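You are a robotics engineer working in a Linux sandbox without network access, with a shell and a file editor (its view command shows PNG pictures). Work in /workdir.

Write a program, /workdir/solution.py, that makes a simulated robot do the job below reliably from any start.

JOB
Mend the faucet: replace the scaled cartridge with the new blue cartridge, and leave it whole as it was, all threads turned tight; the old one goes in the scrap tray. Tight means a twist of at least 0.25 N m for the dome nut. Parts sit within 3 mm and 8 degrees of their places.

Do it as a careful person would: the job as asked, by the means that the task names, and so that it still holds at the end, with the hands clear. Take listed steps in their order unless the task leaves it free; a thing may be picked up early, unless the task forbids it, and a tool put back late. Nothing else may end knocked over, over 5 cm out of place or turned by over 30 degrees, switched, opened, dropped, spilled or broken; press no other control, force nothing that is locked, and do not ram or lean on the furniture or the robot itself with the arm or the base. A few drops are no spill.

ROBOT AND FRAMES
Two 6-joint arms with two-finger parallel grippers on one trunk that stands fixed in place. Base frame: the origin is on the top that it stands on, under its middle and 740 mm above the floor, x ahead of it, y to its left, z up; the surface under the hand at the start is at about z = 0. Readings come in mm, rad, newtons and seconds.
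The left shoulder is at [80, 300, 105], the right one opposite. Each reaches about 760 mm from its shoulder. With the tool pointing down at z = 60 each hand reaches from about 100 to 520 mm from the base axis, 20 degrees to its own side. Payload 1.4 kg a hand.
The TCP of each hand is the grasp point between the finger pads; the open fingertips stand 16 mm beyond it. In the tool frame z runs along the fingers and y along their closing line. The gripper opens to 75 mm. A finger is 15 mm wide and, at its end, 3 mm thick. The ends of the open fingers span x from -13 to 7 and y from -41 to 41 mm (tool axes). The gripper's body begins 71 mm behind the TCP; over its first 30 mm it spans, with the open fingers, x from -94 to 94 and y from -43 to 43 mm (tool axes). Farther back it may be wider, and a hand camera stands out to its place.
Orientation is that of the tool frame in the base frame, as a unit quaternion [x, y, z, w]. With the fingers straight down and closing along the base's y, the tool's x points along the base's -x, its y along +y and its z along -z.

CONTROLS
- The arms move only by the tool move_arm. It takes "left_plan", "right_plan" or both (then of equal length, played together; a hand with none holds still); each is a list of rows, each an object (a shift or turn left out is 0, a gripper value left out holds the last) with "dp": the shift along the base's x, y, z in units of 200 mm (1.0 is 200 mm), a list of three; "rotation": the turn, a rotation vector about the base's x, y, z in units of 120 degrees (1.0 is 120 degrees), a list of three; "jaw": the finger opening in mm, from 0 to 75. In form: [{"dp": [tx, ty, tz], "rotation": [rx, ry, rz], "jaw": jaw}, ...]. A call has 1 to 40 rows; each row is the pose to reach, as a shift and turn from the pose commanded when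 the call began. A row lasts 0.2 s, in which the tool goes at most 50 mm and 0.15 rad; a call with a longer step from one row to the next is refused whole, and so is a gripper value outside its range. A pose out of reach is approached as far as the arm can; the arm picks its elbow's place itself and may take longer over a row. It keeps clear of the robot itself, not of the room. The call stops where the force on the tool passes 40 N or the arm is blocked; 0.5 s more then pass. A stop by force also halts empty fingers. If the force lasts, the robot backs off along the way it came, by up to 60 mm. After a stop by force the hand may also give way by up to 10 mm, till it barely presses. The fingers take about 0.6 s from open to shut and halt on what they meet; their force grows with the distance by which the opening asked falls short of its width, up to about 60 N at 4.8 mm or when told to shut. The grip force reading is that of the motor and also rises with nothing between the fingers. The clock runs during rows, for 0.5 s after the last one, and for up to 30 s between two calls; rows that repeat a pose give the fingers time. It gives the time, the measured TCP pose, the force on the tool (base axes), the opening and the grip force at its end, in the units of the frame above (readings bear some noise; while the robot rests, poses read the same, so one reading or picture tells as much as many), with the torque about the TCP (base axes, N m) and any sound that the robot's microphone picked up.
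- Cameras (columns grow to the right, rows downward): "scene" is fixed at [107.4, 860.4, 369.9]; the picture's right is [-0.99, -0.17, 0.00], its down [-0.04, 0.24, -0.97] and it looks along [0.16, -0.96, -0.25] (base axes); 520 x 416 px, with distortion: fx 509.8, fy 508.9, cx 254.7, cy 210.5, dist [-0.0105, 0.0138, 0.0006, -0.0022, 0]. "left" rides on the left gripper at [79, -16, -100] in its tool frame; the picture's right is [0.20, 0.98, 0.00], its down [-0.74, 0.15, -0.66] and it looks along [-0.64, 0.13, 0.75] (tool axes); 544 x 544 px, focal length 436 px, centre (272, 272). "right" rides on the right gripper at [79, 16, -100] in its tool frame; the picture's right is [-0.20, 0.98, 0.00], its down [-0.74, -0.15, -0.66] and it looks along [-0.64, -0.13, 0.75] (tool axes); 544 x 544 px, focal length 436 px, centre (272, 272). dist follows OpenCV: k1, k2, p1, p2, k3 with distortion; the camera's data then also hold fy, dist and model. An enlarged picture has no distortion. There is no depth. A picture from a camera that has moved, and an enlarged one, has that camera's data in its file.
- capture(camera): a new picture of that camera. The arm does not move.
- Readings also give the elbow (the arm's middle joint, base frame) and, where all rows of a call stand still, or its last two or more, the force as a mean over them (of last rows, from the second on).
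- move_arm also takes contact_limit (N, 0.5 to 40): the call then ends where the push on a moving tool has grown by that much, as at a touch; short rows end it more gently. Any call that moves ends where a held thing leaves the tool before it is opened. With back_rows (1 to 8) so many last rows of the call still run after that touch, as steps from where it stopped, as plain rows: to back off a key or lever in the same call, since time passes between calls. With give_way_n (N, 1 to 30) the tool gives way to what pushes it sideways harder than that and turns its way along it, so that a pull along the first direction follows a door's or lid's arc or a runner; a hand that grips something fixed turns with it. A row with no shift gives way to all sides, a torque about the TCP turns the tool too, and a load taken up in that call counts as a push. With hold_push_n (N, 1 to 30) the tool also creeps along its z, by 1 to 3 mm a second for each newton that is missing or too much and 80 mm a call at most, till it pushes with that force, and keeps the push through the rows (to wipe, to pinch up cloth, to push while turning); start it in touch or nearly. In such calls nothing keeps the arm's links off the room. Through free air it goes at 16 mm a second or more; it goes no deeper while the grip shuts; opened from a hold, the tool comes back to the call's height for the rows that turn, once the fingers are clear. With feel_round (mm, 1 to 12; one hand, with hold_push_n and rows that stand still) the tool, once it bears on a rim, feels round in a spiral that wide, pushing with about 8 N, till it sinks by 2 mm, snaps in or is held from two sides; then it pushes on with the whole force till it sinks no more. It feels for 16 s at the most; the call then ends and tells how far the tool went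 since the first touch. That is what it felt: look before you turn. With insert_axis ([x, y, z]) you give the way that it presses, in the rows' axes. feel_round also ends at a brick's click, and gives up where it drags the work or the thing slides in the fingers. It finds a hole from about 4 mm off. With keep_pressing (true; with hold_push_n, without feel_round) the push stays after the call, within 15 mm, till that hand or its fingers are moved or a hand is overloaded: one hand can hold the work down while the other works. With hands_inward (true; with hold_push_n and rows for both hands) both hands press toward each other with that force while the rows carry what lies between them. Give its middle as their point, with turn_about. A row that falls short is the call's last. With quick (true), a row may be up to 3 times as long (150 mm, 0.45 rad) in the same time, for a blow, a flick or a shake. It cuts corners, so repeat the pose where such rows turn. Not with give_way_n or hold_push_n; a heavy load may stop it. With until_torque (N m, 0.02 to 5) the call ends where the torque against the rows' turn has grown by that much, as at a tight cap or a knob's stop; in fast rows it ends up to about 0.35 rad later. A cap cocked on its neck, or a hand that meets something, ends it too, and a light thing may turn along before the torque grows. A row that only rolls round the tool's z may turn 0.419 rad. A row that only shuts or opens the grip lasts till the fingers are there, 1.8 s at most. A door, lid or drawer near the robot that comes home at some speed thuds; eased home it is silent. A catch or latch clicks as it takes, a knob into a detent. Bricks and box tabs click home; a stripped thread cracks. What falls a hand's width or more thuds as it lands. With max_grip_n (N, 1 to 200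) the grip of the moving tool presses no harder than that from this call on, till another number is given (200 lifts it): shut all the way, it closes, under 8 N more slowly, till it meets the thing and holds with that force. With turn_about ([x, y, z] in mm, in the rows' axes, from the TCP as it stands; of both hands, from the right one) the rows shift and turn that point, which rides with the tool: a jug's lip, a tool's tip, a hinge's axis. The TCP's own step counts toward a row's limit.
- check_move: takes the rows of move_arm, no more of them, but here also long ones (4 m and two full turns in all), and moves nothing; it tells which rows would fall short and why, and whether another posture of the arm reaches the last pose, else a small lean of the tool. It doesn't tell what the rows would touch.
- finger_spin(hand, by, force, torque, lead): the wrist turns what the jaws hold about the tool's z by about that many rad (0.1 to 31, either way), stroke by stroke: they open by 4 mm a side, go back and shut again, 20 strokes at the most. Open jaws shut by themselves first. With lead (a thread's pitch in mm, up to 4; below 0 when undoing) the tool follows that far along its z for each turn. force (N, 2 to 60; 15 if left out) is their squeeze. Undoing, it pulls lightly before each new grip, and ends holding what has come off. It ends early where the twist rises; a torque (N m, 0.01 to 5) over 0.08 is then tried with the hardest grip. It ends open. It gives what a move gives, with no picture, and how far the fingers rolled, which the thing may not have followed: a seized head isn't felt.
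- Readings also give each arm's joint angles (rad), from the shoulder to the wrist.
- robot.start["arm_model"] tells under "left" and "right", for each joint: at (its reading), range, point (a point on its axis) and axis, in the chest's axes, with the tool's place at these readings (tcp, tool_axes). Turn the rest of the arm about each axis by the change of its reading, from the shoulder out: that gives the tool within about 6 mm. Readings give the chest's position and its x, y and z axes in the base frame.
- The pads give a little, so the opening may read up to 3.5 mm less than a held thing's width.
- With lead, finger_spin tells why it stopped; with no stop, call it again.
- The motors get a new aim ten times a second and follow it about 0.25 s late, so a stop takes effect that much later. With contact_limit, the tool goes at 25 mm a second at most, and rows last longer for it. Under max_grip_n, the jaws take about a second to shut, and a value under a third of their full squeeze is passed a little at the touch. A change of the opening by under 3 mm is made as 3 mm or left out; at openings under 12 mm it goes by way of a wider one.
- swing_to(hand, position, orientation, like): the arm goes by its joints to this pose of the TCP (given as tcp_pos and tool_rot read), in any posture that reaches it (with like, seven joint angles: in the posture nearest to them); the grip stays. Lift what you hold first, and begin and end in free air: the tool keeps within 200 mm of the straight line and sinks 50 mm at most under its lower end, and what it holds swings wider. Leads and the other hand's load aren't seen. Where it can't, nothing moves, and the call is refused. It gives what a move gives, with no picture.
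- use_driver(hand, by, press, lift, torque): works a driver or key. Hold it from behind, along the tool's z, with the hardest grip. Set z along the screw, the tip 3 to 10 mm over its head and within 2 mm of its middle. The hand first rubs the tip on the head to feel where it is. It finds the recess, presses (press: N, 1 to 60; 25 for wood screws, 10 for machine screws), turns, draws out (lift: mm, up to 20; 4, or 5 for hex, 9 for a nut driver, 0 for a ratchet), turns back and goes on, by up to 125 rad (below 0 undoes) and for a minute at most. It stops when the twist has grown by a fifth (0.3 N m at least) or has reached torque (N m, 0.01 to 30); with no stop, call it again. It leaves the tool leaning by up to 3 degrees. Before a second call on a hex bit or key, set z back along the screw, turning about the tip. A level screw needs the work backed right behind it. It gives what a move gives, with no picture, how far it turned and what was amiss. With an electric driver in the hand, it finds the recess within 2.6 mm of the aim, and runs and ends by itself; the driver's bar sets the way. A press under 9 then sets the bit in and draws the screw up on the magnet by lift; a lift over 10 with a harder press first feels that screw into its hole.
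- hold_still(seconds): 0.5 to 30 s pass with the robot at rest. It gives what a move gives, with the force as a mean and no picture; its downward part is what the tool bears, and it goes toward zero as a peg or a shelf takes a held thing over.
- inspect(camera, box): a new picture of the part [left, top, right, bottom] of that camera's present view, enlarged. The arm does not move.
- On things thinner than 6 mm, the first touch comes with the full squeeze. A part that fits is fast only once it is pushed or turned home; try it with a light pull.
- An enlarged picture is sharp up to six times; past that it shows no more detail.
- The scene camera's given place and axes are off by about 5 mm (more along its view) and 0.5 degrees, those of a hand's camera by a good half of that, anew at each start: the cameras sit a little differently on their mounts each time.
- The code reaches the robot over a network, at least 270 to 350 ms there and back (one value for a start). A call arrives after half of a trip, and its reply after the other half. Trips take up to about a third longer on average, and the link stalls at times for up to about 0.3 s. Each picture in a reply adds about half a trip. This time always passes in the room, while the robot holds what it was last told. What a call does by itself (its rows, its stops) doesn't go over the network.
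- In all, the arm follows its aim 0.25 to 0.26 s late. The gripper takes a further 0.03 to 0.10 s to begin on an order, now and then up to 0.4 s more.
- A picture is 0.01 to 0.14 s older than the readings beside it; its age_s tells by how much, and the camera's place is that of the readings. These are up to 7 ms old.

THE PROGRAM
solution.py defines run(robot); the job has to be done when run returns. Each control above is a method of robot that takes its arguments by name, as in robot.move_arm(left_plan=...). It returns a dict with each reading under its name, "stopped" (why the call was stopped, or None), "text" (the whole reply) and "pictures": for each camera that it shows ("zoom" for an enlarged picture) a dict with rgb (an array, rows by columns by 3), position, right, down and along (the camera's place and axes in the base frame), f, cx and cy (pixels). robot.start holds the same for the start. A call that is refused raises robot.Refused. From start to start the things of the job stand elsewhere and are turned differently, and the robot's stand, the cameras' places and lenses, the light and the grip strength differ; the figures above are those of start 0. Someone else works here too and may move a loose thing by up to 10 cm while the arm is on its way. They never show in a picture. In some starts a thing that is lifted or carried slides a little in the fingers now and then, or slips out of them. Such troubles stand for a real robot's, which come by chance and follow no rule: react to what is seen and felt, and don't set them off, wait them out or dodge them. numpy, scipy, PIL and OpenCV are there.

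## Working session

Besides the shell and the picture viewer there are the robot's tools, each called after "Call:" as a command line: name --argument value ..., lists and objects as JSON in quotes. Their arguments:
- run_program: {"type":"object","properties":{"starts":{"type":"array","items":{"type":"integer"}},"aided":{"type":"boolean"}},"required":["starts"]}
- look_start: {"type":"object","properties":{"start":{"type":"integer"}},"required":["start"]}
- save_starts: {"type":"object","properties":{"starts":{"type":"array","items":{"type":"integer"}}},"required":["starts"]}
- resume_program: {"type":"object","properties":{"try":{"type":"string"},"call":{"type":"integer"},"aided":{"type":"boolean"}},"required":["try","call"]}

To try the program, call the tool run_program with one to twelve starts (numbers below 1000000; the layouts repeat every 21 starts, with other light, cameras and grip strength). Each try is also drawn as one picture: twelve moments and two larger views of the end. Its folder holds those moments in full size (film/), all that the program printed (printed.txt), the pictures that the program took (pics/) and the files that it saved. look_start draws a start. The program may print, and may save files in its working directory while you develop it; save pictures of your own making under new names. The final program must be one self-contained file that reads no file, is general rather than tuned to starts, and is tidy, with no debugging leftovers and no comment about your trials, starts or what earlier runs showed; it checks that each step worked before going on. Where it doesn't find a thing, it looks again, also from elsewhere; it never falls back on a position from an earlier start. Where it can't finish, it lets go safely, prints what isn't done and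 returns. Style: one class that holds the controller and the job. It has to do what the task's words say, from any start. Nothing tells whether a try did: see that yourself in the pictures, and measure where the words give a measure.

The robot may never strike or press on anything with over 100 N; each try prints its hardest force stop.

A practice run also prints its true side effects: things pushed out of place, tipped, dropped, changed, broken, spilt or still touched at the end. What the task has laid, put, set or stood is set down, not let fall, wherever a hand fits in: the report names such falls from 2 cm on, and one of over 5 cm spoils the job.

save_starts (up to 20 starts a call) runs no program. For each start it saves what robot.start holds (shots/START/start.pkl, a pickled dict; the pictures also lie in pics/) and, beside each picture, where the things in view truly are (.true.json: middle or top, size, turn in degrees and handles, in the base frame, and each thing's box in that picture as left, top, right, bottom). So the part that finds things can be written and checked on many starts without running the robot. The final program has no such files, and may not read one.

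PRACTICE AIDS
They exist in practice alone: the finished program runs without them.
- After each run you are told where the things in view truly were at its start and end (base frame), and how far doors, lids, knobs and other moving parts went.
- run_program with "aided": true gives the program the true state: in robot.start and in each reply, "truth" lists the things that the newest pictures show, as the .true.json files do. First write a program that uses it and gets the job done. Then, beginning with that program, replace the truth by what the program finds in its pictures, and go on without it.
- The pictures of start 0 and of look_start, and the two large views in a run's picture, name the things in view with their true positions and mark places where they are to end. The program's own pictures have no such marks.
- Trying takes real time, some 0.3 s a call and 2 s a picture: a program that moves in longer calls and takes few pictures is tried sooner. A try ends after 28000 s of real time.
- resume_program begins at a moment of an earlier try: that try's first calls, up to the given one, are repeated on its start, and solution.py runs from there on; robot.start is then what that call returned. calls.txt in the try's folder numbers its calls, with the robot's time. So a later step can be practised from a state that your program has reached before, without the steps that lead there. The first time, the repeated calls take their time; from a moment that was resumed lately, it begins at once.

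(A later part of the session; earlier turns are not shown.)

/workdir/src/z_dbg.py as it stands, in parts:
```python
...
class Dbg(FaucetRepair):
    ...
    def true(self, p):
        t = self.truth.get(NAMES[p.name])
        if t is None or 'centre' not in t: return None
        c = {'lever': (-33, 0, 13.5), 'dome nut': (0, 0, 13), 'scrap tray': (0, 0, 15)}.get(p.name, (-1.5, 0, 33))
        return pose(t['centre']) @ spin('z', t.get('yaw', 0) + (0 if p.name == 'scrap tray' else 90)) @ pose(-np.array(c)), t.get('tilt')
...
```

```bash
cd /workdir && cat src/c_core.py
```

```text
# ---------------------------------------------------------------- the robot

JOINTS = [0, 1, 3, 4, 5, 6]
DRAG = np.array([7, 13, 16, 14, 15, 15]) / 1000        # rad that friction keeps a joint behind its aim
GIVE = np.array([12, 12, 12, 30, 50, 50]) / 1e6        # rad that a joint yields to 1 N mm
# Expected size of what a calibration finds: joint offsets, the base's and the camera's pose, backlash.
DOUBT = np.r_[0.03, 0.04, 0.04, 0.08, 0.04, 0.04, 15, 15, 8, 0.012, 0.012, 0.01, [0.7] * 3, [0.004] * 3, [0.002] * 6]
# Balls (x, y, z, radius) that cover one shut finger, and the rest of the hand.
FINGER_BALLS = np.array([[0, 2, 11, 5], [-3, 4, -2, 8], [-20, 3, -5, 5], [-35, 3, -20, 5], [-50, 3, -36, 6],
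                         [0, 10, -25, 10], [0, 15, -50, 14], [-40, 10, -55, 20]], float)
HAND_BALLS = np.array([[x, y, -85, 24] for x in (-70, -40, -5) for y in (-55, 0, 55)]
                      + [[35, 0, -110, 14], [79, 0, -105, 26], [-44, 0, -130, 42], [-44, 0, -175, 45]], float)
CELL = 10
GRID = np.stack(np.meshgrid(np.arange(-200, 800, CELL), np.arange(-700, 700, CELL), [0], indexing='ij'), -1)[:, :, 0]


class FaucetRepair:
    """The arms' controller and the job."""

    def __init__(self, robot):
        self.robot, self.reply = robot, robot.start
        self.arms = [self.make_arm(hand) for hand in ('left', 'right')]
        self.arm, self.helper = self.arms
        self.faucet = None
        self.heard = ''
        self.seen = np.zeros(GRID.shape[:2], bool)
        self.paper = np.zeros(GRID.shape[:2], bool)
        self.clear = np.zeros(GRID.shape[:2], bool)
        self.heap = np.zeros(GRID.shape[:2])
        self.make_parts()

    # ------------------------------------------------------------ kinematics

    def make_arm(self, hand):
        start = self.robot.start
        model, chest = start['arm_model'][hand], np.array(start['chest position'])
        axes = np.array(model['axis'])[JOINTS]
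        zero = np.array(model['at'])[JOINTS]
        return SimpleNamespace(
            hand=hand, side=1 if hand == 'left' else -1, zero=zero, aim=zero.copy(),
            limits=np.array(model['range'])[JOINTS] + (0.04, -0.04),
            points=np.array(model['point'])[JOINTS] + chest, axes=axes / np.linalg.norm(axes, axis=1)[:, None],
            home=pose(model['tcp'] + chest, Rotation.from_matrix(np.array(model['tool_axes']).T).as_matrix()),
            mount=fit_mount(start['pictures'][hand], hand, start[hand + '_grip_width']),
            errors=np.zeros(len(DOUBT)), sights=[], sag=np.zeros(6), way=np.zeros(6), load=None)

    def read(self, arm, name):
        return np.array(self.reply[f'{arm.hand}_{name}'])

    def joints(self, arm):
        return self.read(arm, 'joint angles')[JOINTS]

    def chain(self, arm, q):
        """The tool's pose as the robot reckons it, its Jacobian, and the joints' places."""
        R, shift, points, axes = np.eye(3), np.zeros(3), np.empty((6, 3)), np.empty((6, 3))
        for i in range(6):
            points[i], axes[i] = R @ arm.points[i] + shift, R @ arm.axes[i]
            R = R @ cv2.Rodrigues(arm.axes[i] * (q[i] - arm.zero[i]))[0]
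            shift = points[i] - R @ arm.points[i]
        T = pose(shift, R) @ arm.home
        return T, np.vstack([np.cross(axes, T[:3, 3] - points).T, axes.T]), points

    def stand(self, arm, errors):
        return pose(arm.points[0]) @ twist(errors[6:12]) @ pose(-arm.points[0])

    def true_pose(self, arm, q, way=0, errors=None):
        errors = arm.errors if errors is None else errors
        return self.stand(arm, errors) @ self.chain(arm, q + errors[:6] + errors[18:] * way)[0]

    def tool(self, arm):
        return self.true_pose(arm, self.joints(arm), arm.way)

    def eye(self, arm, errors=None):
        """The camera's pose in the tool's frame."""
        return twist((arm.errors if errors is None else errors)[12:18]) @ arm.mount

    def bearing(self, arm, T):
        return heading(T[:3, 3] - arm.points[0])

    def solve(self, arm, T, q):
        scale = np.array([1, 1, 1, 200, 200, 200])
        for _ in range(25):
            now, J, _ = self.chain(arm, q)
            miss, J = gap(T, now) * scale, J * scale[:, None]
            if np.abs(miss).max() < 0.02:
                return q
            step = np.linalg.solve(J.T @ J + 4 * np.eye(6), J.T @ miss)
            q = q + step / max(1, 2 * np.abs(step).max())
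        return None

    def reach(self, arm, T, margin=0.03):
        """Joint readings at which the tool truly is at T, or None where it cannot get."""
        bearing = self.bearing(arm, T @ pose((-44, 0, -186)))
        roll = wrap(heading(leaned(T, heading(T[:3, 2]), tilt(T) - 180)[:3, 1]) - 90 - bearing)
        if abs(roll) > 135:
            return None
        q = np.array([np.radians(bearing) * arm.axes[0, 2], 0.2, 1.5, 1.2, 1.57, np.radians(roll) * arm.axes[5, 2]])
        q = self.solve(arm, inv(self.stand(arm, arm.errors)) @ T, q)
        if q is None:
            return None
        q = q - arm.errors[:6]
        return q if min((q - arm.limits[:, 0]).min(), (arm.limits[:, 1] - q).min()) >= margin else None

    def reach_leaning(self, arm, T, most=45, margin=0.03):
        """As reach, with the tool leaned outward as far as the wrist's limit demands."""
        for angle in np.arange(0, most + 1, 3):
            q = self.reach(arm, leaned(T, self.bearing(arm, T), angle), margin)
            if q is not None:
                return q
        return None

    # ------------------------------------------------------------ keeping clear

    def scene(self, *without):
        """Poses and shapes of the things that are known and not in a hand."""
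        loads = [arm.load for arm in self.arms]
        things = [(p.pose, p.shape) for p in self.parts
                  if p.pose is not None and not any(p is x for x in (*without, *loads))]
        return things if self.faucet is None else [(self.faucet, BODY)] + things

    def clearance(self, arm, q, jaw=None, without=(), floor=True):
        """How near the arm and its load come to the table and what stands on it."""
        T, _, points = self.chain(arm, q + arm.errors[:6])
        finger = FINGER_BALLS + (0, (self.read(arm, 'grip_width') if jaw is None else jaw) / 2, 0, 0)
        balls = [finger, finger * (1, -1, 1, 1), HAND_BALLS]
        if arm.load is not None:
            balls.append(np.c_[apply(arm.load.held, arm.load.balls[:, :3]), arm.load.balls[:, 3]])
        balls = np.vstack(balls)
        links = np.vstack([np.linspace(points[2], points[3], 5), points[4]])
        X = apply(self.stand(arm, arm.errors), np.vstack([apply(T, balls[:, :3]), links]))
        room = np.min([distance(S, apply(inv(P), X)) for P, S in self.scene(*without) + POLE], axis=0)
        heap = map_coordinates(self.heap, (X[:, :2] - GRID[0, 0, :2]).T / CELL, order=1)
        room = np.minimum(room, np.where(heap > 0, 0.6 * (X[:, 2] - heap), X[:, 2] + (0 if floor else 50)))
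        return (room - np.r_[balls[:, 3], [42] * len(links)]).min()

    def aloft(self, arm, q, height, pull_in=0):
        T = self.true_pose(arm, q)
        inward = spin('z', self.bearing(arm, T))[:3, 0] * pull_in
        return self.reach_leaning(arm, pose(-inward) @ up(max(0, height - T[2, 3])) @ T, margin=0)

    def route(self, arm, goal):
        """Joint waypoints to the goal that keep clear, as low and direct as may be."""
        start = self.joints(arm)
        wanted, best = min(25, self.clearance(arm, start) - 1, self.clearance(arm, goal) - 1), None
        for height, pull_in in ((0, 0), (130, 0), (190, 0), (225, 0), (260, 0), (260, 80), (310, 0)):
            via = [self.aloft(arm, q, height, pull_in) if height else None for q in (start, goal)]
            stops = [q for q in via if q is not None] + [goal]
            room = min(self.clearance(arm, q) for a, b in zip([start] + stops, stops)
                       for q in np.linspace(a, b, int(np.abs(b - a).max() / 0.07) + 2))
            if best is None or room > best[0] + 1:
                best = room, stops
            if room >= wanted:
                break
        if best[0] < min(wanted, 3) - 3:
            raise RuntimeError('there is no free way for the arm')
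        return best[1]

    # ------------------------------------------------------------ moving

    def call(self, control, **arguments):
        reply = getattr(self.robot, control)(**arguments)
        if 'left_tcp_pos' in reply:
            self.reply = reply
        return reply

    def send(self, arm, aims, jaw=None, **options):
        """Play joint aims as rows short enough for the robot; tells why it stopped, if it did."""
        before, fine, last = self.joints(arm), [], arm.aim
        for aim in np.clip(aims, *arm.limits.T):
            step = self.chain(arm, (last + aim) / 2)[1] @ (aim - last)
            count = int(max(np.linalg.norm(step[:3]) / 36, np.linalg.norm(step[3:]) / 0.125)) + 1
            fine += list(np.linspace(last, aim, count + 1)[1:])
            last = aim
        self.heard = ''
        for i in range(0, len(fine), 40):
            origin = self.chain(arm, arm.aim)[0]
            steps = [gap(self.chain(arm, q)[0], origin) for q in fine[i:i + 40]]
            rows = [dict(dp=list(g[:3] / 200), rotation=list(np.degrees(g[3:]) / 120)) for g in steps]
            if jaw is not None:
                rows[0]['jaw'] = float(jaw)
            reply = self.call('move_arm', **{arm.hand + '_plan': rows}, **options)
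            self.heard += ' '.join(line for line in reply['text'].splitlines() if line.startswith('heard'))
            arm.aim = self.joints(arm) if reply['stopped'] else fine[i:i + 40][-1]
            if reply['stopped']:
                break
        moved = self.joints(arm) - before
        arm.way = np.where(np.abs(moved) > 0.004, np.sign(moved), arm.way)
        return reply['stopped']

    def lead(self, arm, q, way, push=0):
        """The aim at which joints that come this way rest at q while the tool pushes down with so many N."""
        weight = 0 if arm.load is None else arm.load.weight
        return q + arm.sag + DRAG * way + GIVE * self.chain(arm, q)[1][2] * (weight - push)

    def steer(self, arm, path, free=True, **options):
        """Follow a list of joint readings, allowing for friction; in free air, learn how the arm sags."""
        steps = np.diff([self.joints(arm), *path], axis=0)
        ways = np.clip(steps * len(path) / 0.01, -1, 1)
        aims = [self.lead(arm, q, way) for q, way in zip(path, ways)]
        stopped = self.send(arm, aims + aims[-1:], **options)
        if not stopped:
            arm.way = np.where(np.abs(ways[-1]) == 1, ways[-1], arm.way)
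            if free:
                arm.sag += 0.4 * np.clip(path[-1] - self.joints(arm), -0.015, 0.015) * (np.abs(ways[-1]) == 1)
        return stopped

    def follow(self, arm, poses, **options):
        path = [self.reach_leaning(arm, T, 30, -0.01) for T in poses]
        if any(q is None for q in path):
            raise RuntimeError('a pose is out of reach')
        return self.steer(arm, path, **options)

    def line(self, arm, T, step=10, **options):
        start = self.tool(arm)
        g = gap(T, start)
        count = int(max(np.linalg.norm(g[:3]) / step, np.linalg.norm(g[3:]) / 0.1)) + 1
        return self.follow(arm, [between(start, T, (i + 1) / count) for i in range(count)], **options)

    def travel(self, arm, goal, **options):
        for _ in range(2):
            stops = self.route(arm, goal)
            path = [q for a, b in zip([self.joints(arm)] + stops, stops)
                    for q in np.linspace(a, b, int(np.abs(b - a).max() / 0.1) + 2)[1:]]
            stopped = self.steer(arm, path, **options)
            if not stopped or arm.load is not None and not self.holds(arm):
                return
        raise RuntimeError(f'the arm was stopped on its way: {stopped}')

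    def grip(self, arm, jaw):
        self.send(arm, [arm.aim] * 2, jaw=jaw)

    def wake(self, arm):
        """Raise an arm from where it starts; after this its commanded pose is known."""
        q = self.reach(arm, pointing(arm.points[0] * (1, 1, 0) + (240, 0, 240), 0, 27))
        T = self.chain(arm, q)[0]
        self.call('swing_to', hand=arm.hand, position=T[:3, 3].tolist(),
                  orientation=Rotation.from_matrix(T[:3, :3]).as_quat().tolist())
        arm.aim = q

    def park(self, arm, bearing=65):
        shoulder = pose(arm.points[0] * (1, 1, 0)) @ spin('z', bearing * arm.side)
        self.travel(arm, self.reach_leaning(arm, shoulder @ pointing((240, 0, 240), 0, 24)))

    # ------------------------------------------------------------ looking and calibrating

    def look(self, arm):
        picture = self.call('capture', camera=arm.hand)['pictures'][arm.hand]
        axes = Rotation.from_matrix(np.array([picture[k] for k in ('right', 'down', 'along')]).T).as_matrix()
        view = make_view(picture)
        view.free = past_fingers(view, arm.mount, self.read(arm, 'grip_width'))
        view.arm, view.way = arm, arm.way.copy()
        view.q = self.solve(arm, pose(picture['position'], axes) @ inv(MOUNT[arm.hand]), self.joints(arm))
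        return self.update(view)

    def update(self, view):
        view.camera = self.true_pose(view.arm, view.q, view.way) @ self.eye(view.arm)
        return view

    def viewpoints(self, arm, target, span):
        """Postures that show the target from so far away, the handiest first."""
        ray = apply(self.eye(arm), np.array([0, -0.3, 1]) * span / 1.044)
        now, options = self.joints(arm), []
        lowest = 40 if self.clear.any() else 190
        for lean in (0, 12, 24, 36):
            for yaw in range(-180, 180, 20):
                T = upright = pointing(target, yaw)
                for _ in range(3):
                    T = leaned(upright, self.bearing(arm, T @ pose((-44, 0, -186))), lean) @ pose(-ray)
                if lowest < T[2, 3] < 165 + 5 * lean and np.linalg.norm(T[:2, 3] - arm.points[0, :2]) > 130:
                    q = self.reach(arm, T)
                    if q is not None and self.clearance(arm, q) > 25:
                        options.append((lean / 12 + abs(q[5] - now[5]) / 2 + abs(q[0] - now[0]), len(options), q))
        return [q for *_, q in sorted(options)]

    def look_at(self, arm, target, span, choice=0):
        """A view of the target from about that far, or None; another choice gives it from another side."""
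        for factor in (1, 0.8, 0.62, 0.48, 1.25):
            options = self.viewpoints(arm, target, span * factor)
            if options:
                self.travel(arm, options[choice * len(options) // 3])
                return self.look(arm)
        return None

    def faucet_shape(self):
        """The faucet's body with the parts that sit on it, in the faucet's frame."""
        return BODY + [s._replace(centre=s.centre + (0, 0, p.seat)) for p in self.parts if p.seated for s in p.shape]

    def in_hand(self, view):
        load = view.arm.load
        return [] if load is None else [(view.camera @ inv(self.eye(view.arm)) @ load.held, load.shape)]

    def sight(self, view, doubt=3, guess=None):
        """Measure the camera's pose against the faucet, and calibrate the arm by it."""
        found = fit(view, self.faucet_shape(), self.faucet if guess is None else guess,
                    [doubt] * 3 + [doubt / 150] * 3, self.in_hand(view), REACHES if doubt > 3 else REACHES[2:])
        if found.count < 60 or found.share < 0.42:
            return False
        if self.faucet is None:
            self.faucet = levelled(found.pose)
        spread = np.linalg.inv(found.information + 1e-6 * np.eye(6))
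        view.arm.sights.append((view.q, view.way, inv(view.camera) @ found.pose, spread))
        self.calibrate(view.arm, view.q)
        self.update(view)
        return True

    def calibrate(self, arm, near):
        """Fit the arm's errors to its sights, those from postures like this one counting most.

        Until the table is mapped, the faucet's own place is fitted too.
        """
        weights, slack = [], np.array([40, 40, 0, 0, 0, 0.15]) * (not self.clear.any())
        for q, _, _, spread in arm.sights:
            floor = np.array([0.3] * 3 + [0.002] * 3) * (1 + 2 * min(np.abs(q - near).max(), 1))
            weights.append(np.linalg.cholesky(np.linalg.inv(spread + np.diag(floor ** 2))).T)

        def misses(x):
            errors, faucet = x[6:] * DOUBT, self.faucet @ twist(x[:6] * slack)
            eye = self.eye(arm, errors)
            return np.concatenate([x] + [W @ untwist(inv(self.true_pose(arm, q, way, errors) @ eye @ T) @ faucet)
                                         for (q, way, T, _), W in zip(arm.sights, weights)])
        x = least_squares(misses, np.r_[np.zeros(6), arm.errors / DOUBT], max_nfev=5).x
        arm.errors, self.faucet = x[6:] * DOUBT, self.faucet @ twist(x[:6] * slack)
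        for part in self.parts:
            if part.seated:
                part.pose = self.faucet @ up(part.seat)

    def sight_afresh(self, view):
        """As sight, for an arm that is not yet calibrated: the faucet is searched for in the picture."""
        guesses = [T @ up(-self.lever.seat) for T in guess_by_dots(view, self.lever.seat) if self.lever.seated]
        if self.faucet is not None:
            guesses += [pose((x, y, 0)) @ self.faucet for x in range(-36, 37, 12) for y in range(-36, 37, 12)]
        shape = self.faucet_shape()
        guesses.sort(key=lambda T: mismatch(view, shape, T))
        return any(self.sight(view, 15, T) for T in guesses[:3])

    def enlist(self, arm):
        """Clear the other arm away, and calibrate this one if that has not been done."""
        for other in self.arms:
            if other is not arm and other.side * self.bearing(other, self.tool(other)) < 50:
                self.park(other)
        for attempt, roll in enumerate((1.7, -1.7, -0.7, 0.8) * 2):
            if len(arm.sights) >= 5:
                return
            options = self.viewpoints(arm, apply(self.faucet, (-20, 0, 110)), 270 if attempt % 4 < 2 else 235)
            if options:
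                self.travel(arm, min(options, key=lambda q: abs(q[5] - roll)))
                view = self.look(arm)
                if len(arm.sights) < 2 or not self.sight(view, 8):
                    self.sight_afresh(view)
        if len(arm.sights) < 4:
            raise RuntimeError(f'the {arm.hand} camera does not make out the faucet')
```

```bash
cd /workdir && cat src/d_job.py src/z_dbg.py dev/e9.py dev/sheet.py
```

```text
    # ------------------------------------------------------------ the things

    def make_parts(self):
        def part(name, shape, seat=None, seated=False, weight=0, balls=()):
            return SimpleNamespace(name=name, shape=shape, seat=seat, seated=seated, weight=weight,
                                   balls=np.array(balls, float), pose=None, held=None)
        pins = [(0, 0, 17, 21), (0, 0, 30, 19)]
        self.lever = part('lever', LEVER, 125, True, 2.0, [(x, y, 10, 12) for x in (-12, 12) for y in (-12, 12)]
                          + [(x, y, 22, 8) for x in (-35, -58, -82) for y in (-9, 9)])
        self.nut = part('dome nut', NUT, 95, True, 1.2, [(x, y, 12, 14) for x in (-9, 9) for y in (-9, 9)])
        self.old = part('old cartridge', cartridge_shape(SCALE, SCALE), 78, True, 0.8, pins)
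        self.new = part('new cartridge', cartridge_shape(WHITE, BLUE), 78, False, 0.8, pins)
        self.tray = part('scrap tray', TRAY)
        self.parts = [self.lever, self.nut, self.old, self.new, self.tray]

    def guesses(self, part, view):
        if part is self.lever:
            return guess_by_dots(view, 0)
        if part is self.nut:
            return guess_by_ring(view, 0)
        if part is self.tray:
            return guess_by_patch(view, view.tone < -1.2, 15, (2500, 25000), range(0, 180, 15))
        mask = view.tone > 0.35 if part is self.new else view.tone < -0.75
        return guess_by_patch(view, mask, 28, (500, 3000), range(0, 360, 15))

    def spot(self, part, view):
        """Find a thing that stands upright on the table in a view; tells whether it is there."""
        others = self.scene(part) + self.in_hand(view)
        guesses = sorted(self.guesses(part, view), key=lambda T: mismatch(view, part.shape, T, others))
        for T in guesses[:3]:
            found = fit(view, part.shape, T, [12, 12, 2, 0.01, 0.01, 0.3], others)
            if found.count > 40 and found.share > 0.55 and mismatch(view, part.shape, found.pose, others) < 0.2:
                part.pose = levelled(found.pose)
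                return True
        return False

    def chart(self, view):
        """Note where this view shows bare table, and where the leaflet, which leans back like a heap."""
        X = apply(inv(view.camera), GRID)
        tone, free = lookup(view, view.tone, project(view, X))
        free &= (X[..., 2] > 0) & (np.linalg.norm(X, axis=2) < 800)
        light = lookup(view, view.rgb[..., 0], project(view, X))[0]
        bare = free & (np.abs(tone) < 0.17)
        if bare.any():
            self.seen |= free
            self.clear |= bare
            self.paper |= free & (tone < -0.25) & (light > 1.6 * np.median(light[bare]))
        sheet = cv2.morphologyEx((self.paper & ~self.clear).astype(np.uint8), cv2.MORPH_CLOSE, np.ones((5, 5)))
        sheet = cv2.morphologyEx(sheet, cv2.MORPH_OPEN, np.ones((9, 9)))
        self.heap = np.minimum(1.4 * CELL * cv2.distanceTransform(sheet, cv2.DIST_L2, 5), 270)

    def sweep(self, arm, centre, radius, covered, each):
        """Look over the table round a centre, nearest first, until each(view) is content."""
        away = np.linalg.norm(GRID[..., :2] - centre[:2], axis=2)
        open_ground = (away < radius) & (GRID[..., 0] > -60) & (self.heap == 0)
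        for _ in range(9):
            todo = cv2.erode((open_ground & ~covered).astype(np.uint8), np.ones((4, 4))) > 0
            if not todo.any():
                break
            density = cv2.blur(todo.astype(np.float32), (19, 19))
            target = GRID[np.unravel_index(np.argmax(todo * (density - away / 600 + 2)), todo.shape)]
            covered |= np.linalg.norm(GRID - target, axis=2) < 50
            view = self.look_at(arm, target, 380)
            if view is not None:
                X = apply(inv(view.camera), GRID + (0, 0, 25))
                shown = lookup(view, view.tone, project(view, X))[1] & (np.linalg.norm(X, axis=2) < 600)
                covered |= cv2.erode(shown.astype(np.uint8), np.ones((5, 5))) > 0
                if each(view):
                    return True
        return False

    def survey(self):
        """Find the faucet, calibrate the nearer arm on it, and find the other things and the free table."""
        for arm in self.arms:
            self.wake(arm)
        for arm, x, y in [(arm, x, y) for x, y in ((270, 30), (270, 200), (160, 0), (400, 0)) for arm in self.arms]:
            view = self.look_at(arm, (x, y * arm.side, 80), 400)
            if view is not None and self.sight_afresh(view):
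                break
        else:
            raise RuntimeError('the faucet is not to be seen')
        if self.faucet[1, 3] < 0:
            self.arm, self.helper = self.helper, self.arm
        self.enlist(self.arm)
        if self.helper.sights:
            self.clear[0, 0] = True
            self.calibrate(self.helper, self.joints(self.helper))

        def note(view):
            self.chart(view)
            for part in (self.new, self.tray):
                if part.pose is None:
                    self.spot(part, view)
            return False
        self.sweep(self.arm, self.faucet[:3, 3], 300, self.seen.copy(), note)


import pickle, time, traceback
np.set_printoptions(precision=1, suppress=True, linewidth=170)
def show(A, B): return gap(A, B) * [1, 1, 1, 57.3, 57.3, 57.3]
NAMES = {'lever': 'lever handle', 'dome nut': 'dome nut', 'old cartridge': 'scaled cartridge', 'new cartridge': 'blue cartridge', 'scrap tray': 'scrap tray'}
class Dbg(FaucetRepair):
    def __init__(self, robot):
        self.log = []; self.steers = []; self.n = 0; self.truth = {t['name']: t for t in robot.start.get('truth') or []}; self.tag = ''
        super().__init__(robot)
    def call(self, control, **k):
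        r = super().call(control, **k); self.n += 1
        for t in r.get('truth') or []: self.truth[t['name']] = t
        extra = [l[:110] for l in r['text'].split('\n') if not l.startswith(('t:', 'left', 'right', 'chest', 'stops so far'))]
        if extra and control == 'move_arm': print('   !', self.n, extra)
        return r
    def steer(self, arm, path, free=True, **k):
        q0 = self.joints(arm); r = super().steer(arm, path, free, **k)
        if free and not r: self.steers.append((arm.hand, q0, np.array(path), self.joints(arm), arm.aim.copy(), arm.load and arm.load.name))
        return r
    def look(self, arm):
        v = super().look(arm)
        self.log.append(dict(n=self.n, rgb=v.rgb, f=v.f, centre=v.centre, q=v.q, way=v.way, hand=arm.hand, camera=v.camera, jaw=float(self.read(arm, 'grip_width')), truth=dict(self.truth), faucet=self.faucet, eye=self.eye(arm), tag=self.tag,
                             load=arm.load and (arm.load.name, arm.load.held), parts={p.name: (p.pose, p.seated) for p in self.parts}))
        return v
    def dump(self):
        for v in self.log: v['rgb'] = cv2.imencode('.png', v['rgb'])[1]
        pickle.dump(dict(views=self.log, steers=self.steers, arms={a.hand: {k: x for k, x in vars(a).items() if k != 'load'} for a in self.arms}, faucet=self.faucet), open('log.pkl', 'wb'))
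    def true(self, p):
        t = self.truth.get(NAMES[p.name])
        if t is None or 'centre' not in t: return None
        c = {'lever': (-33, 0, 13.5), 'dome nut': (0, 0, 13), 'scrap tray': (0, 0, 15)}.get(p.name, (-1.5, 0, 33))
        return pose(t['centre']) @ spin('z', t.get('yaw', 0) + (0 if p.name == 'scrap tray' else 90)) @ pose(-np.array(c)), t.get('tilt')
    def error(self, p, T):
        t = self.true(p)
        if t is None or not hasattr(self, 'F0'): return None
        e = show(self.F0 @ inv(self.faucet) @ T, t[0]); return f'err {e[:3]} yaw {e[5]:.0f} tilt {tilt(T):.0f}/{t[1]}'
    def sight(self, view, doubt=3, guess=None):
        self.fits = []; r = super().sight(view, doubt, guess); f = FITS[-1]
        if not hasattr(self, 'F0') and 'dome nut' in self.truth: self.F0 = pose(self.truth['dome nut']['centre'][:2] + [0])
        if self.faucet is not None: print(f'  sight {self.n} {view.arm.hand[0]} {r} {f.count} {f.share:.2f}', show(f.pose @ up(100), self.faucet @ up(100)))
        return r
    def spot(self, p, view):
        k = len(FITS); r = super().spot(p, view)
        if len(FITS) > k: print(f'  spot {self.n} {p.name} {r}', [(f.count, round(float(f.share), 2), round(float(mismatch(view, p.shape, f.pose, self.scene(p) + self.in_hand(view))), 2)) for f in FITS[k:]], self.error(p, p.pose) if r else '')
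        return r
FITS = []; _fit = fit
def fit(*a, **k):
    FITS.append(_fit(*a, **k)); return FITS[-1]
def run(robot):
    j = Dbg(robot)
    try:
        j.survey(); print(j.faucet[:3, 3], heading(j.faucet[:3, 0]), j.n)
        im = np.dstack([j.clear * 200, j.seen * 100, j.heap * .9]).astype(np.uint8)
        for T, S in j.scene(): im[distance(S, apply(inv(T), (GRID + (0, 0, 22)).reshape(-1, 3))).reshape(im.shape[:2]) < 5] = 255
        cv2.imwrite('map.png', im[::-1, ::-1])
    finally:
        j.dump()
import sys,cv2,numpy as np,glob
def sheet(files,out,cols=4,size=None,label=True):
    ims=[]
    for f in files:
        im=cv2.imread(f) if isinstance(f,str) else f
        if size: im=cv2.resize(im,(size,int(size*im.shape[0]/im.shape[1])),interpolation=cv2.INTER_AREA if size<im.shape[1] else cv2.INTER_CUBIC)
        if label and isinstance(f,str): cv2.putText(im,f.split('/')[-1][:-4],(4,16),0,0.55,(0,255,255),1)
        ims.append(im)
    H=max(i.shape[0] for i in ims);W=max(i.shape[1] for i in ims)
    ims=[cv2.copyMakeBorder(i,0,H-i.shape[0],0,W-i.shape[1],0) for i in ims]
    while len(ims)%cols: ims.append(ims[0]*0)
    cv2.imwrite(out,np.vstack([np.hstack(ims[i:i+cols]) for i in range(0,len(ims),cols)]))
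if __name__=='__main__':
    sheet(sys.argv[4:],sys.argv[1],int(sys.argv[2]),int(sys.argv[3]) or None)
```

```bash
cd /workdir && cat dev/b1.py dev/e6.py; ls runs; cat runs/015_start*/printed.txt | tail -80
```

```text
def begin(j):
    x, y, _ = j.thing('dome nut')[0]; j.F = F = pose([x, y, 0]); a = j.arms['left' if y >= 0 else 'right']
    az = np.degrees(np.arctan2(y - 300 * a.side, x - 60)); NUT = [([cyl(25, 95, 121, 0, 0)], np.eye(4))]; S = body_solids() + lever_solids()
    j.sync(a, j.ik(a, grasp((320, 300 * a.side, 240), 0, 25), a.zero))
    for k, (d, yaw, pitch, roll) in enumerate([((-40, 0, 250), 0, 22, 100), ((-20, 0, 240), 0, 20, -100), ((-30, 0, 215), 0, 16, 45), ((-30, 0, 215), 0, 16, -50)]):
        T = F @ spin('z', az) @ grasp(d, yaw, pitch) @ spin('z', roll)
        q = j.ik(a, T, np.array([-np.radians(az) * a.side, 0, 1.5, 1.3, 1.57, -np.radians(roll) * a.side]))
        j.travel(a, q); j.sight(a, j.look(a), S, NUT, 60 if k < 2 else 20)
    print(a.cal * np.r_[[1000] * 6, 1, 1, 1, [1000] * 3, 1, 1, 1, [1000] * 9])
    return a, F, S, NUT

def lever_off(j, a, F, S, NUT, spot):
    T = F @ grasp((-15, 0, 190), 0, 20); j.travel(a, j.ik(a, T, j.joints(a)))
    T = F @ grasp((-14, 0, 149), 0, 20); j.line(a, T, jaw=62); j.settle(a, T)
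    j.grip(a, 0); j.note(a, 'held', 'lever handle')
    T = j.tool(a); j.hold = inv(T) @ F @ pose((0, 0, 125))
    for dz in (18, 30, 42):
        j.send(a, [j.ik(a, pose((0, 0, dz)) @ T, j.joints(a)) - a.bias] * 3)
    j.note(a, f'pull {dz}', 'lever handle')
    P = spot @ inv(j.hold)
    j.travel(a, j.ik(a, pose((0, 0, 170)) @ P, j.joints(a))); j.line(a, pose((0, 0, 12)) @ P, step=25); j.note(a, 'over', 'lever handle')
    j.line(a, pose((0, 0, -4)) @ P, step=4); j.note(a, 'down', 'lever handle')
    j.grip(a, 62); j.note(a, 'open', 'lever handle'); j.line(a, pose((0, 0, 80)) @ P, step=20); j.look(a); j.note(a, 'up', 'lever handle')
    j.line(a, pose((0, 0, 170)) @ P, step=30)
def path(j, a, Ts, hold=0, **k):
    q = j.joints(a); qs = []
    for T in Ts:
        q1 = j.ik(a, T, q)
        if j.margin(a, q1) < 0: print('   LIMIT', q1)
        qs.append(q1); q = q1
    d = np.diff([j.joints(a)] + qs, axis=0); d[0] = d[min(1, len(d) - 1)]
    qs = list(np.array(qs) - a.bias + a.drag * np.clip(d / .002, -1, 1))
    return j.send(a, qs + qs[-1:] * hold, **k)
def arc(F, z0, z1, y0, y1, step=7):
    n = int(abs(y1 - y0) / step) + 1
    return [F @ grasp((0, 0, z0 + (z1 - z0) * i / n), y0 + (y1 - y0) * i / n) for i in range(n + 1)]
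def nut_pose(F, z, yaw, pitch=0, az=0): return F @ pose((0, 0, z)) @ spin('z', az) @ spin('y', -pitch) @ spin('z', -az) @ grasp((0, 0, 0), yaw) @ pose((2, 0, 0))
def arc(F, z0, z1, y0, y1, step=7):
    n = int(abs(y1 - y0) / step) + 1
    return [nut_pose(F, z0 + (z1 - z0) * i / n, y0 + (y1 - y0) * i / n) for i in range(n + 1)]
def nut_off(j, a, F, az, spot):
    T = F @ grasp((-5, 0, 190), 0, 15); j.travel(a, j.ik(a, T, j.joints(a)))
    j.line(a, nut_pose(F, 150, az), jaw=66); j.line(a, nut_pose(F, 118, az)); j.note(a, 'at nut', 'dome nut')
    y = az; z = 117
    for k in range(9):
        path(j, a, arc(F, z, z, y, az - 92)); j.grip(a, 0); y = az + 92
        path(j, a, arc(F, z, z + 1.5, az - 92, y), until_torque=1.5); j.note(a, 'spun', 'dome nut')
        if k >= 5:
            path(j, a, arc(F, z + 1.5, z + 1.5, y, y - 5))
            z0 = j.tool(a)[2, 3]; j.line(a, nut_pose(F, z0 + 12, y)); j.note(a, 'pull', 'dome nut')
            if j.tool(a)[2, 3] > z0 + 6: break
            j.line(a, nut_pose(F, z0, y))
        j.grip(a, 66); z += .75
    j.line(a, nut_pose(F, 146, y)); j.note(a, 'lift', 'dome nut'); j.line(a, nut_pose(F, 185, y, 15, az)); j.note(a, 'lift', 'dome nut'); j.look(a)
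    az = np.degrees(np.arctan2(spot[1, 3] - 300 * a.side, spot[0, 3] - 60))
    j.travel(a, j.ik(a, nut_pose(spot, 180, az, 15, az), j.joints(a))); j.line(a, nut_pose(spot, 35, az), step=25); j.look(a); j.note(a, 'over', 'dome nut')
    j.line(a, nut_pose(spot, 17, az), step=4); j.note(a, 'down', 'dome nut'); j.grip(a, 70)
    j.line(a, nut_pose(spot, 70, az), step=25); j.look(a); j.line(a, nut_pose(spot, 130, az), step=25); j.look(a); j.line(a, nut_pose(spot, 190, az, 15, az), step=25); j.note(a, 'left', 'dome nut')
def tour(j, a, F, az):
    for d, yaw, pitch, roll in [((-10, 0, 190), 0, 14, 90), ((-10, 0, 190), 0, 14, 30), ((-10, 0, 190), 0, 14, -30), ((-10, 0, 190), 0, 14, -90)]:
        T = F @ spin('z', az) @ grasp(d, yaw, pitch) @ spin('z', roll)
        j.travel(a, j.ik(a, T, np.r_[j.joints(a)[:5], -np.radians(roll) * a.side])); j.look(a)
def run(robot):
    j = Job(robot)
    try:
        a, F, S, NUT = begin(j); az = np.degrees(np.arctan2(F[1, 3] - 300 * a.side, F[0, 3] - 60))
        lever_off(j, a, F, S, NUT, F @ pose((60, 260, 0)))
        nut_off(j, a, F, az, F @ pose((40, 160, 0)))
        tour(j, a, F, az)
        j.travel(a, j.ik(a, F @ grasp((-8, 0, 185), 0, 18), j.joints(a)))
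        T = F @ grasp((-4, 0, 141), 0, 18); j.line(a, T, jaw=40); j.look(a); j.grip(a, 0); j.note(a, 'held', 'scaled cartridge'); j.look(a)
        T = j.tool(a)
        for dz in (8, 16, 24, 32, 45, 60):
            j.line(a, pose((0, 0, dz)) @ T); j.note(a, 'lift', 'scaled cartridge')
        j.look(a)
        c = j.thing('scrap tray')[0]; ta = np.degrees(np.arctan2(c[1] - 300 * a.side, c[0] - 60)); hold = inv(T) @ F @ pose((0, 0, 78))
        P = pose((c[0], c[1], 4)) @ spin('z', ta) @ inv(hold)
        q = j.ik(a, pose((0, 0, 130)) @ P @ spin('y', -14), j.joints(a)); print(q, j.margin(a, q)); j.travel(a, q); j.look(a)
        j.line(a, pose((0, 0, 15)) @ P, step=20); j.note(a, 'over', 'scaled cartridge'); j.look(a); j.line(a, pose((0, 0, -3)) @ P, step=4); j.note(a, 'down', 'scaled cartridge')
        j.grip(a, 40); j.travel(a, q); j.look(a); j.note(a, 'left', 'scaled cartridge')
        tour(j, a, F, az)
    finally:
        pickle.dump(j.log, open('log.pkl', 'wb'))
002_start1
003_start16
004_start0
005_start0
006_start0
007_start0
008_start0
008_start21
008_start4
008_start7
009_start0
010_start0
011_start0
012_start0
013_start0
014_start0
014_start21
015_start21
016_start21
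017_start0
017_start9
018_start3
018_start9
   sight 3 343 0.78 [  4.8  12.6 -11.5   3.4   3.3   0.8]
   sight 6 241 0.69 [-2.2 -3.9  2.2  0.2 -0.4 -0.6]
   sight 9 264 0.77 [ 0.3  0.2 -0.4 -0.1  0.3  0. ]
   sight 11 234 0.84 [ 1.5 -0.6 -0.4  0.  -0.1  0. ]
[ 1.4 -2.4 -5.3 82.6 -5.4 11.9 17.7  0.8 -4.7  9.8  0.3 -0.2  0.   0.   0.  -0.1 -1.4 -0.1 -2.1 -1.6 -0.5  0.8 -0.5 -2.2]
held 17 tool [-12.3  -1.7 147.5  -0.2 -19.6  -0.1] F [-0.2, 1.0, -1.0] [-0.44, -0.02, -0.16] 43.6 59.9 [([282.0, 100.0, 138.0], -90.0, 0)]
      ! 18 ['heard: pop']
pull 42 20 tool [-14.5   0.5 188.1  -0.4 -19.6  -0.2] F [-1.3, 2.3, -3.6] [-0.01, -0.01, 0.01] 43.6 59.5 [([280.0, 102.0, 178.0], -90.0, 0)]
over 22 tool [ 38.3 258.1  31.4  -0.6 -17.6   0.1] F [0.1, 1.1, -0.6] [0.0, 0.01, 0.01] 43.6 60.0 [([330.0, 358.0, 22.0], -90.0, 2)]
down 23 tool [ 45.7 258.5  23.4  -0.  -19.5   0. ] F [-1.9, 0.9, 3.7] [0.1, 0.01, -0.02] 43.6 60.0 [([337.0, 358.0, 14.0], -90.0, 1)]
open 24 tool [ 49.4 259.3  21.2   0.2 -20.2  -0. ] F [0.5, 0.5, 0.8] [-0.01, 0.03, -0.02] 61.6 0.0 [([337.0, 358.0, 14.0], -90.0, 0)]
up 26 tool [ 52.1 259.1 103.6   0.  -20.9  -0.2] F [-0.6, 0.0, -1.3] [-0.02, -0.03, 0.04] 61.6 0.0 [([337.0, 358.0, 14.0], -90.0, 0)]
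at nut 30 tool [ -2.7   0.  114.4   0.2   0.5 -38.3] F [1.6, -1.8, 1.0] [0.02, -0.02, 0.01] 65.6 0.0 [([315.0, 100.0, 108.0], -90.0, 0)]
spun 33 tool [ -1.7  -3.8 116.3  -0.1   0.1  51.9] F [1.3, -2.0, 0.3] [-0.03, -0.13, -0.08] 48.0 59.4 [([315.0, 100.0, 109.0], 93.0, 0)]
spun 37 tool [ -2.3  -3.1 116.7   0.1   0.3  52. ] F [1.9, -0.6, 0.8] [-0.21, -0.15, -0.06] 47.6 60.0 [([315.0, 100.0, 110.0], -84.0, 0)]
spun 41 tool [ -1.8  -3.  117.9  -0.    0.1  52. ] F [1.3, -0.9, 0.8] [0.02, 0.06, -0.04] 47.6 59.5 [([315.0, 100.0, 111.0], 99.0, 0)]
spun 45 tool [ -1.8  -3.8 119.   -0.2  -0.   52.4] F [2.9, -2.4, 1.2] [0.23, 0.14, -0.07] 47.6 57.7 [([315.0, 100.0, 111.0], -80.0, 0)]
spun 49 tool [ -2.2  -2.8 119.2   0.1   0.2  52. ] F [2.5, -0.8, 0.3] [-0.08, 0.16, -0.08] 47.6 57.0 [([315.0, 100.0, 112.0], 99.0, 0)]
spun 53 tool [ -2.7  -3.2 119.6   0.1   0.2  51.8] F [1.8, -1.4, 0.8] [-0.01, 0.04, -0.02] 47.6 57.1 [([315.0, 100.0, 113.0], -81.0, 0)]
pull 55 tool [ -3.1  -2.4 130.    0.6   0.4  53.4] F [-0.4, 0.6, -2.8] [-0.03, 0.04, -0.05] 47.6 57.3 [([314.0, 100.0, 123.0], -80.0, 0)]
lift 56 tool [ -2.5  -3.7 142.2   0.3   0.3  53.8] F [-0.9, 0.4, -2.5] [-0.01, -0.02, -0.02] 47.6 57.5 [([315.0, 100.0, 136.0], -79.0, 0)]
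lift 57 tool [ -3.   -1.9 183.4 -13.2  -6.6  53.5] F [0.9, -0.7, 1.0] [0.06, -0.01, 0.04] 47.6 57.2 [([315.0, 101.0, 176.0], -80.0, 14)]
over 61 tool [ 37.9 158.8  33.2   0.1  -0.1  -7.5] F [0.7, 0.3, -0.8] [0.02, 0.02, 0.02] 47.6 57.3 [([357.0, 259.0, 26.0], -141.0, 1)]
down 62 tool [ 39.5 159.1  19.2   0.1  -0.5  -7.6] F [1.3, 0.5, 3.0] [-0.04, 0.08, 0.02] 47.6 57.3 [([357.0, 259.0, 13.0], -141.0, 1)]
left 68 tool [ 32.4 160.  190.4  -0.9 -14.4  -7.7] F [0.0, -0.9, -0.8] [0.02, 0.01, 0.0] 69.6 0.0 [([356.0, 259.0, 13.0], -141.0, 0)]
held 80 tool [ -2.   -0.3 143.2  -0.1 -18.7   0.3] F [-0.2, -1.2, 0.4] [-0.02, 0.02, 0.04] 8.0 59.6 [([314.0, 100.0, 112.0], -89.0, 0)]
lift 82 tool [ -2.1   0.1 152.5  -0.1 -18.6   0.4] F [-0.6, 0.8, -2.9] [0.01, -0.04, 0.0] 8.0 59.7 [([314.0, 100.0, 121.0], -89.0, 0)]
lift 83 tool [ -2.5  -0.  160.6  -0.2 -18.9   0.3] F [-2.1, 2.2, -2.6] [-0.04, 0.01, -0.02] 8.0 59.7 [([314.0, 100.0, 129.0], -89.0, 0)]
lift 84 tool [ -2.7  -0.3 168.   -0.4 -18.9   0.3] F [-0.8, 2.4, -2.6] [-0.07, -0.01, 0.0] 8.0 60.5 [([314.0, 100.0, 137.0], -89.0, 0)]
lift 85 tool [ -2.1  -0.1 177.1  -0.6 -19.2   0.4] F [-1.9, 1.3, -2.8] [0.0, -0.01, -0.01] 8.0 59.6 [([314.0, 100.0, 146.0], -89.0, 0)]
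lift 86 tool [ -2.5  -0.7 190.9  -0.7 -19.2   0.3] F [-1.5, 2.3, -2.7] [-0.05, -0.05, -0.03] 8.0 59.6 [([315.0, 99.0, 159.0], -89.0, 0)]
lift 87 tool [ -2.8   0.3 206.7  -0.7 -19.3   0.3] F [-1.4, 1.5, -2.8] [0.01, 0.01, -0.03] 8.0 59.8 [([315.0, 99.0, 175.0], -89.0, 1)]
[1.  0.6 0.7 1.1 1.6 0. ] 0.3610926486527173
over 91 tool [  17.6 -220.9   91.5   -9.8  -17.7  -55.7] F [-3.3, 5.3, -3.1] [-0.01, -0.05, 0.03] 8.0 59.9 [([335.0, -121.0, 57.0], -145.0, 1)]
down 93 tool [  17.  -221.3   71.6   -9.3  -16.9  -55.9] F [0.9, -1.7, 7.0] [0.03, 0.06, 0.01] 8.0 60.1 [([334.0, -120.0, 37.0], -146.0, 1)]
left 96 tool [  25.  -225.9  198.4  -16.6  -30.5  -54.6] F [0.2, -0.5, -0.5] [-0.06, 0.01, 0.01] 40.0 0.0 [None]
```

View /workdir/start0/pics/000_scene.png

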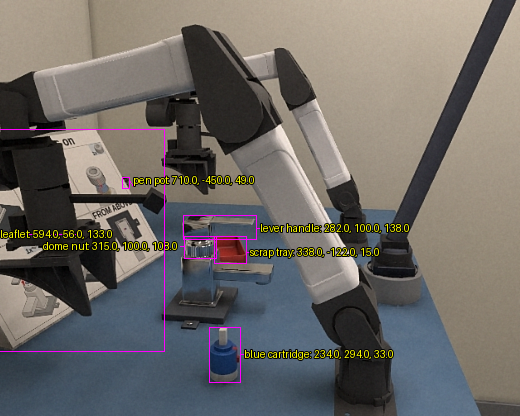

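```bash
cd /workdir && ls shots/0 shots/0/pics; python3 - <<'E'
import json,glob,numpy as np
for s in range(20):
    d={}
    for f in glob.glob(f'shots/{s}/pics/*.true.json'):
        j=json.load(open(f))
        for t in (j if isinstance(j,list) else j.get('things',[])):
            d[t['name']]=t
    def g(n):
        t=d.get(n)
        if not t: return '-'
        c=t.get('centre') or t.get('top')
        return f"({c[0]:.0f},{c[1]:.0f},y{t.get('yaw',0):.0f})"
    print(s,'F',g('dome nut'),'new',g('blue cartridge'),'tray',g('scrap tray'),'leaf',g('leaflet') if 'leaflet' in d else '', [ (k,g(k)) for k in d if k not in('dome nut','blue cartridge','scrap tray','lever handle','leaflet')])
print(d)
E
```

```text
shots/0:
pics
start.pkl

shots/0/pics:
000_left.json
000_left.png
000_left.true.json
000_right.json
000_right.png
000_right.true.json
000_scene.json
000_scene.png
000_scene.true.json
0 F (315,100,y-90) new (234,294,y-89) tray (338,-122,y-71) leaf (594,56,y-101) [('pen pot', '(710,-450,y-90)'), ('tool box', '(700,590,y-90)')]
1 F (315,150,y-90) new (240,328,y4) tray (297,-172,y-91) leaf (525,139,y-104) [('pen pot', '(710,-400,y-90)')]
2 F (265,-50,y-90) new (254,134,y118) tray (345,-207,y-114) leaf (573,-73,y-94) [('scrap', '(345,-207,y-114)'), ('tool box lid', '(649,440,y0)'), ('tool box', '(650,440,y-90)'), ('pen pot', '(660,-600,y-90)')]
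3 F (315,100,y-90) new (443,210,y93) tray (248,-200,y-76) leaf (600,-29,y-85) [('scrap', '(248,-200,y-76)'), ('pen pot', '(710,-450,y-90)'), ('tool box lid', '(699,590,y0)'), ('tool box', '(700,590,y-90)')]
4 F (315,-100,y-90) new (130,23,y11) tray (200,-418,y-110) leaf (572,-84,y-80) [('tool box lid', '(699,390,y0)'), ('tool box', '(700,390,y-90)')]
5 F (215,0,y-90) new (33,81,y-88) tray (257,-174,y-88) leaf (501,25,y-81) [('pen pot', '(610,-550,y-90)'), ('tool box lid', '(599,490,y0)'), ('tool box', '(600,490,y-90)')]
6 F (215,0,y-90) new (138,148,y-92) tray (243,-319,y-53) leaf (523,-50,y-81) [('scrap', '(243,-319,y-53)'), ('tool box lid', '(599,490,y0)'), ('tool box', '(600,490,y-90)'), ('pen pot', '(610,-550,y-90)')]
7 F (265,50,y-90) new (254,213,y-22) tray (313,-243,y-52) leaf (573,-36,y-71) [('scrap', '(313,-243,y-52)'), ('pen pot', '(660,-500,y-90)'), ('tool box', '(650,540,y-90)')]
8 F (315,100,y-90) new (287,241,y-37) tray (233,-204,y-123) leaf (604,-13,y-95) [('scrap', '(233,-204,y-123)'), ('pen pot', '(710,-450,y-90)'), ('tool box', '(700,590,y-90)')]
9 F (215,-50,y-90) new (-2,88,y-154) tray (217,-230,y-70) leaf (466,-174,y-89) [('tool box lid', '(599,440,y0)'), ('tool box', '(600,440,y-90)')]
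10 F (315,100,y-90) new (190,56,y179) tray (316,-235,y-73) leaf (600,18,y-78) [('scrap', '(316,-235,y-73)'), ('pen pot', '(710,-450,y-90)'), ('tool box', '(700,590,y-90)')]
11 F (215,50,y-90) new (282,-17,y15) tray (211,-151,y-57) leaf (480,1,y-104) [('tool box lid', '(600,541,y0)'), ('tool box', '(601,541,y-90)')]
12 F (315,100,y-90) new (298,259,y-63) tray (199,-228,y-63) leaf (587,13,y-105) [('pen pot', '(710,-450,y-90)'), ('tool box lid', '(699,590,y0)'), ('tool box', '(700,590,y-90)')]
13 F (265,150,y-90) new (274,331,y149) tray (179,-115,y-79) leaf (492,73,y-97) [('scrap', '(179,-115,y-79)'), ('pen pot', '(660,-400,y-90)'), ('tool box lid', '(649,640,y0)'), ('tool box', '(650,640,y-90)')]
14 F (315,100,y-90) new (272,202,y-168) tray (187,-179,y-70) leaf (634,138,y-108) [('pen pot', '(710,-450,y-90)'), ('tool box lid', '(699,590,y0)'), ('tool box', '(700,590,y-90)')]
15 F (315,100,y-90) new (318,233,y138) tray (205,-168,y-72) leaf (592,118,y-83) [('scrap', '(205,-168,y-72)'), ('pen pot', '(710,-450,y-90)'), ('tool box', '(700,590,y-90)')]
16 F (315,100,y-90) new (200,150,y148) tray (289,-152,y-75) leaf (535,-11,y-110) [('scrap', '(289,-152,y-75)'), ('pen pot', '(710,-450,y-90)'), ('tool box lid', '(699,590,y0)'), ('tool box', '(700,590,y-90)')]
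17 F (315,150,y-90) new (222,249,y128) tray (324,-155,y-55) leaf (650,169,y-88) [('pen pot', '(710,-400,y-90)')]
18 F (315,100,y-90) new (311,222,y-149) tray (194,-120,y-60) leaf (599,50,y-94) [('scrap', '(194,-120,y-60)'), ('pen pot', '(710,-450,y-90)'), ('tool box lid', '(699,590,y0)'), ('tool box', '(700,590,y-90)')]
19 F (315,100,y-90) new (217,182,y-9) tray (175,-68,y-129) leaf (629,114,y-97) [('pen pot', '(710,-450,y-90)'), ('tool box lid', '(699,590,y0)'), ('tool box', '(700,590,y-90)')]
{'blue cartridge': {'name': 'blue cartridge', 'centre': [217.0, 182.0, 33.0], 'size': [35.0, 38.0, 66.0], 'yaw': -9.0, 'tilt': 0, 'foot_top_z': [0.0, 66.0]}, 'dome nut': {'name': 'dome nut', 'centre': [315.0, 100.0, 108.0], 'size': [50.0, 50.0, 26.0], 'yaw': -90.0, 'tilt': 0, 'foot_top_z': [95.0, 121.0]}, 'lever handle': {'name': 'lever handle', 'centre': [282.0, 100.0, 138.0], 'size': [44.0, 110.0, 27.0], 'yaw': -90.0, 'tilt': 0, 'foot_top_z': [125.0, 152.0]}, 'leaflet': {'name': 'leaflet', 'centre': [629.0, 114.0, 133.0], 'size': [420.0, 193.0, 265.0], 'yaw': -97.0, 'tilt': 0, 'foot_top_z': [0.0, 265.0], 'box': [0, 301, 286, 544]}, 'scrap tray': {'name': 'scrap tray', 'centre': [175.0, -68.0, 15.0], 'size': [130.0, 100.0, 30.0], 'yaw': -129.0, 'tilt': 0, 'foot_top_z': [0.0, 30.0]}, 'pen pot': {'name': 'pen pot', 'centre': [710.0, -450.0, 49.0], 'size': [80.0, 80.0, 98.0], 'yaw': -90.0, 'tilt': 0, 'foot_top_z': [0.0, 98.0]}, 'tool box lid': {'name': 'tool box lid', 'centre': [699.0, 590.0, 167.0], 'handles': [[593.0, 590.0, 131.0]], 'moves': 'turns', 'axis': [0.0, 1.0, 0.0], 'pivot': [806.0, 590.0, 125.0], 'now': -0.0, 'shut_open': [0.0, 105.0]}, 'tool box': {'name': 'tool box', 'centre': [700.0, 590.0, 62.0], 'size': [400.0, 208.0, 123.0], 'yaw': -90.0, 'tilt': 0, 'foot_top_z':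 [0.0, 123.0], 'box': [312, 407, 371, 496]}}
```

Call:
look_start --start 20

```text
t: 0.0
left_tcp_pos: [397.5, 293.7, 112.8]
left_tool_rot: [-0.004, 1.0, -0.006, -0.004]
left_force: [-0.3, -0.1, -1.1]
left_ft_torque: [0.03, 0.03, -0.06]
left_grip_width: 75.0
left_grasp_force: 0.0
left_joint angles: [0.01, 0.436, 0.0, 1.34, 1.372, 1.559, 0.017]
left_elbow: [192.0, 299.0, 343.9]
right_tcp_pos: [399.0, -294.2, 121.3]
right_tool_rot: [0.003, 1.0, 0.006, -0.008]
right_force: [-0.1, 0.3, -0.5]
right_ft_torque: [0.0, 0.03, 0.01]
right_grip_width: 75.0
right_grasp_force: 0.1
right_joint angles: [0.009, 0.45, 0.0, 1.288, 1.419, 1.559, 0.017]
right_elbow: [195.0, -299.0, 343.1]
chest position: [0.0, 0.2, 105.0]
chest axes: [[1.0, 0.0, 0.0], [0.0, 1.0, 0.0], [0.0, 0.0, 1.0]]
pictures: runs/019_start20/pics/000_scene.png, runs/019_start20/pics/000_right.png, runs/019_start20/pics/000_left.png
```

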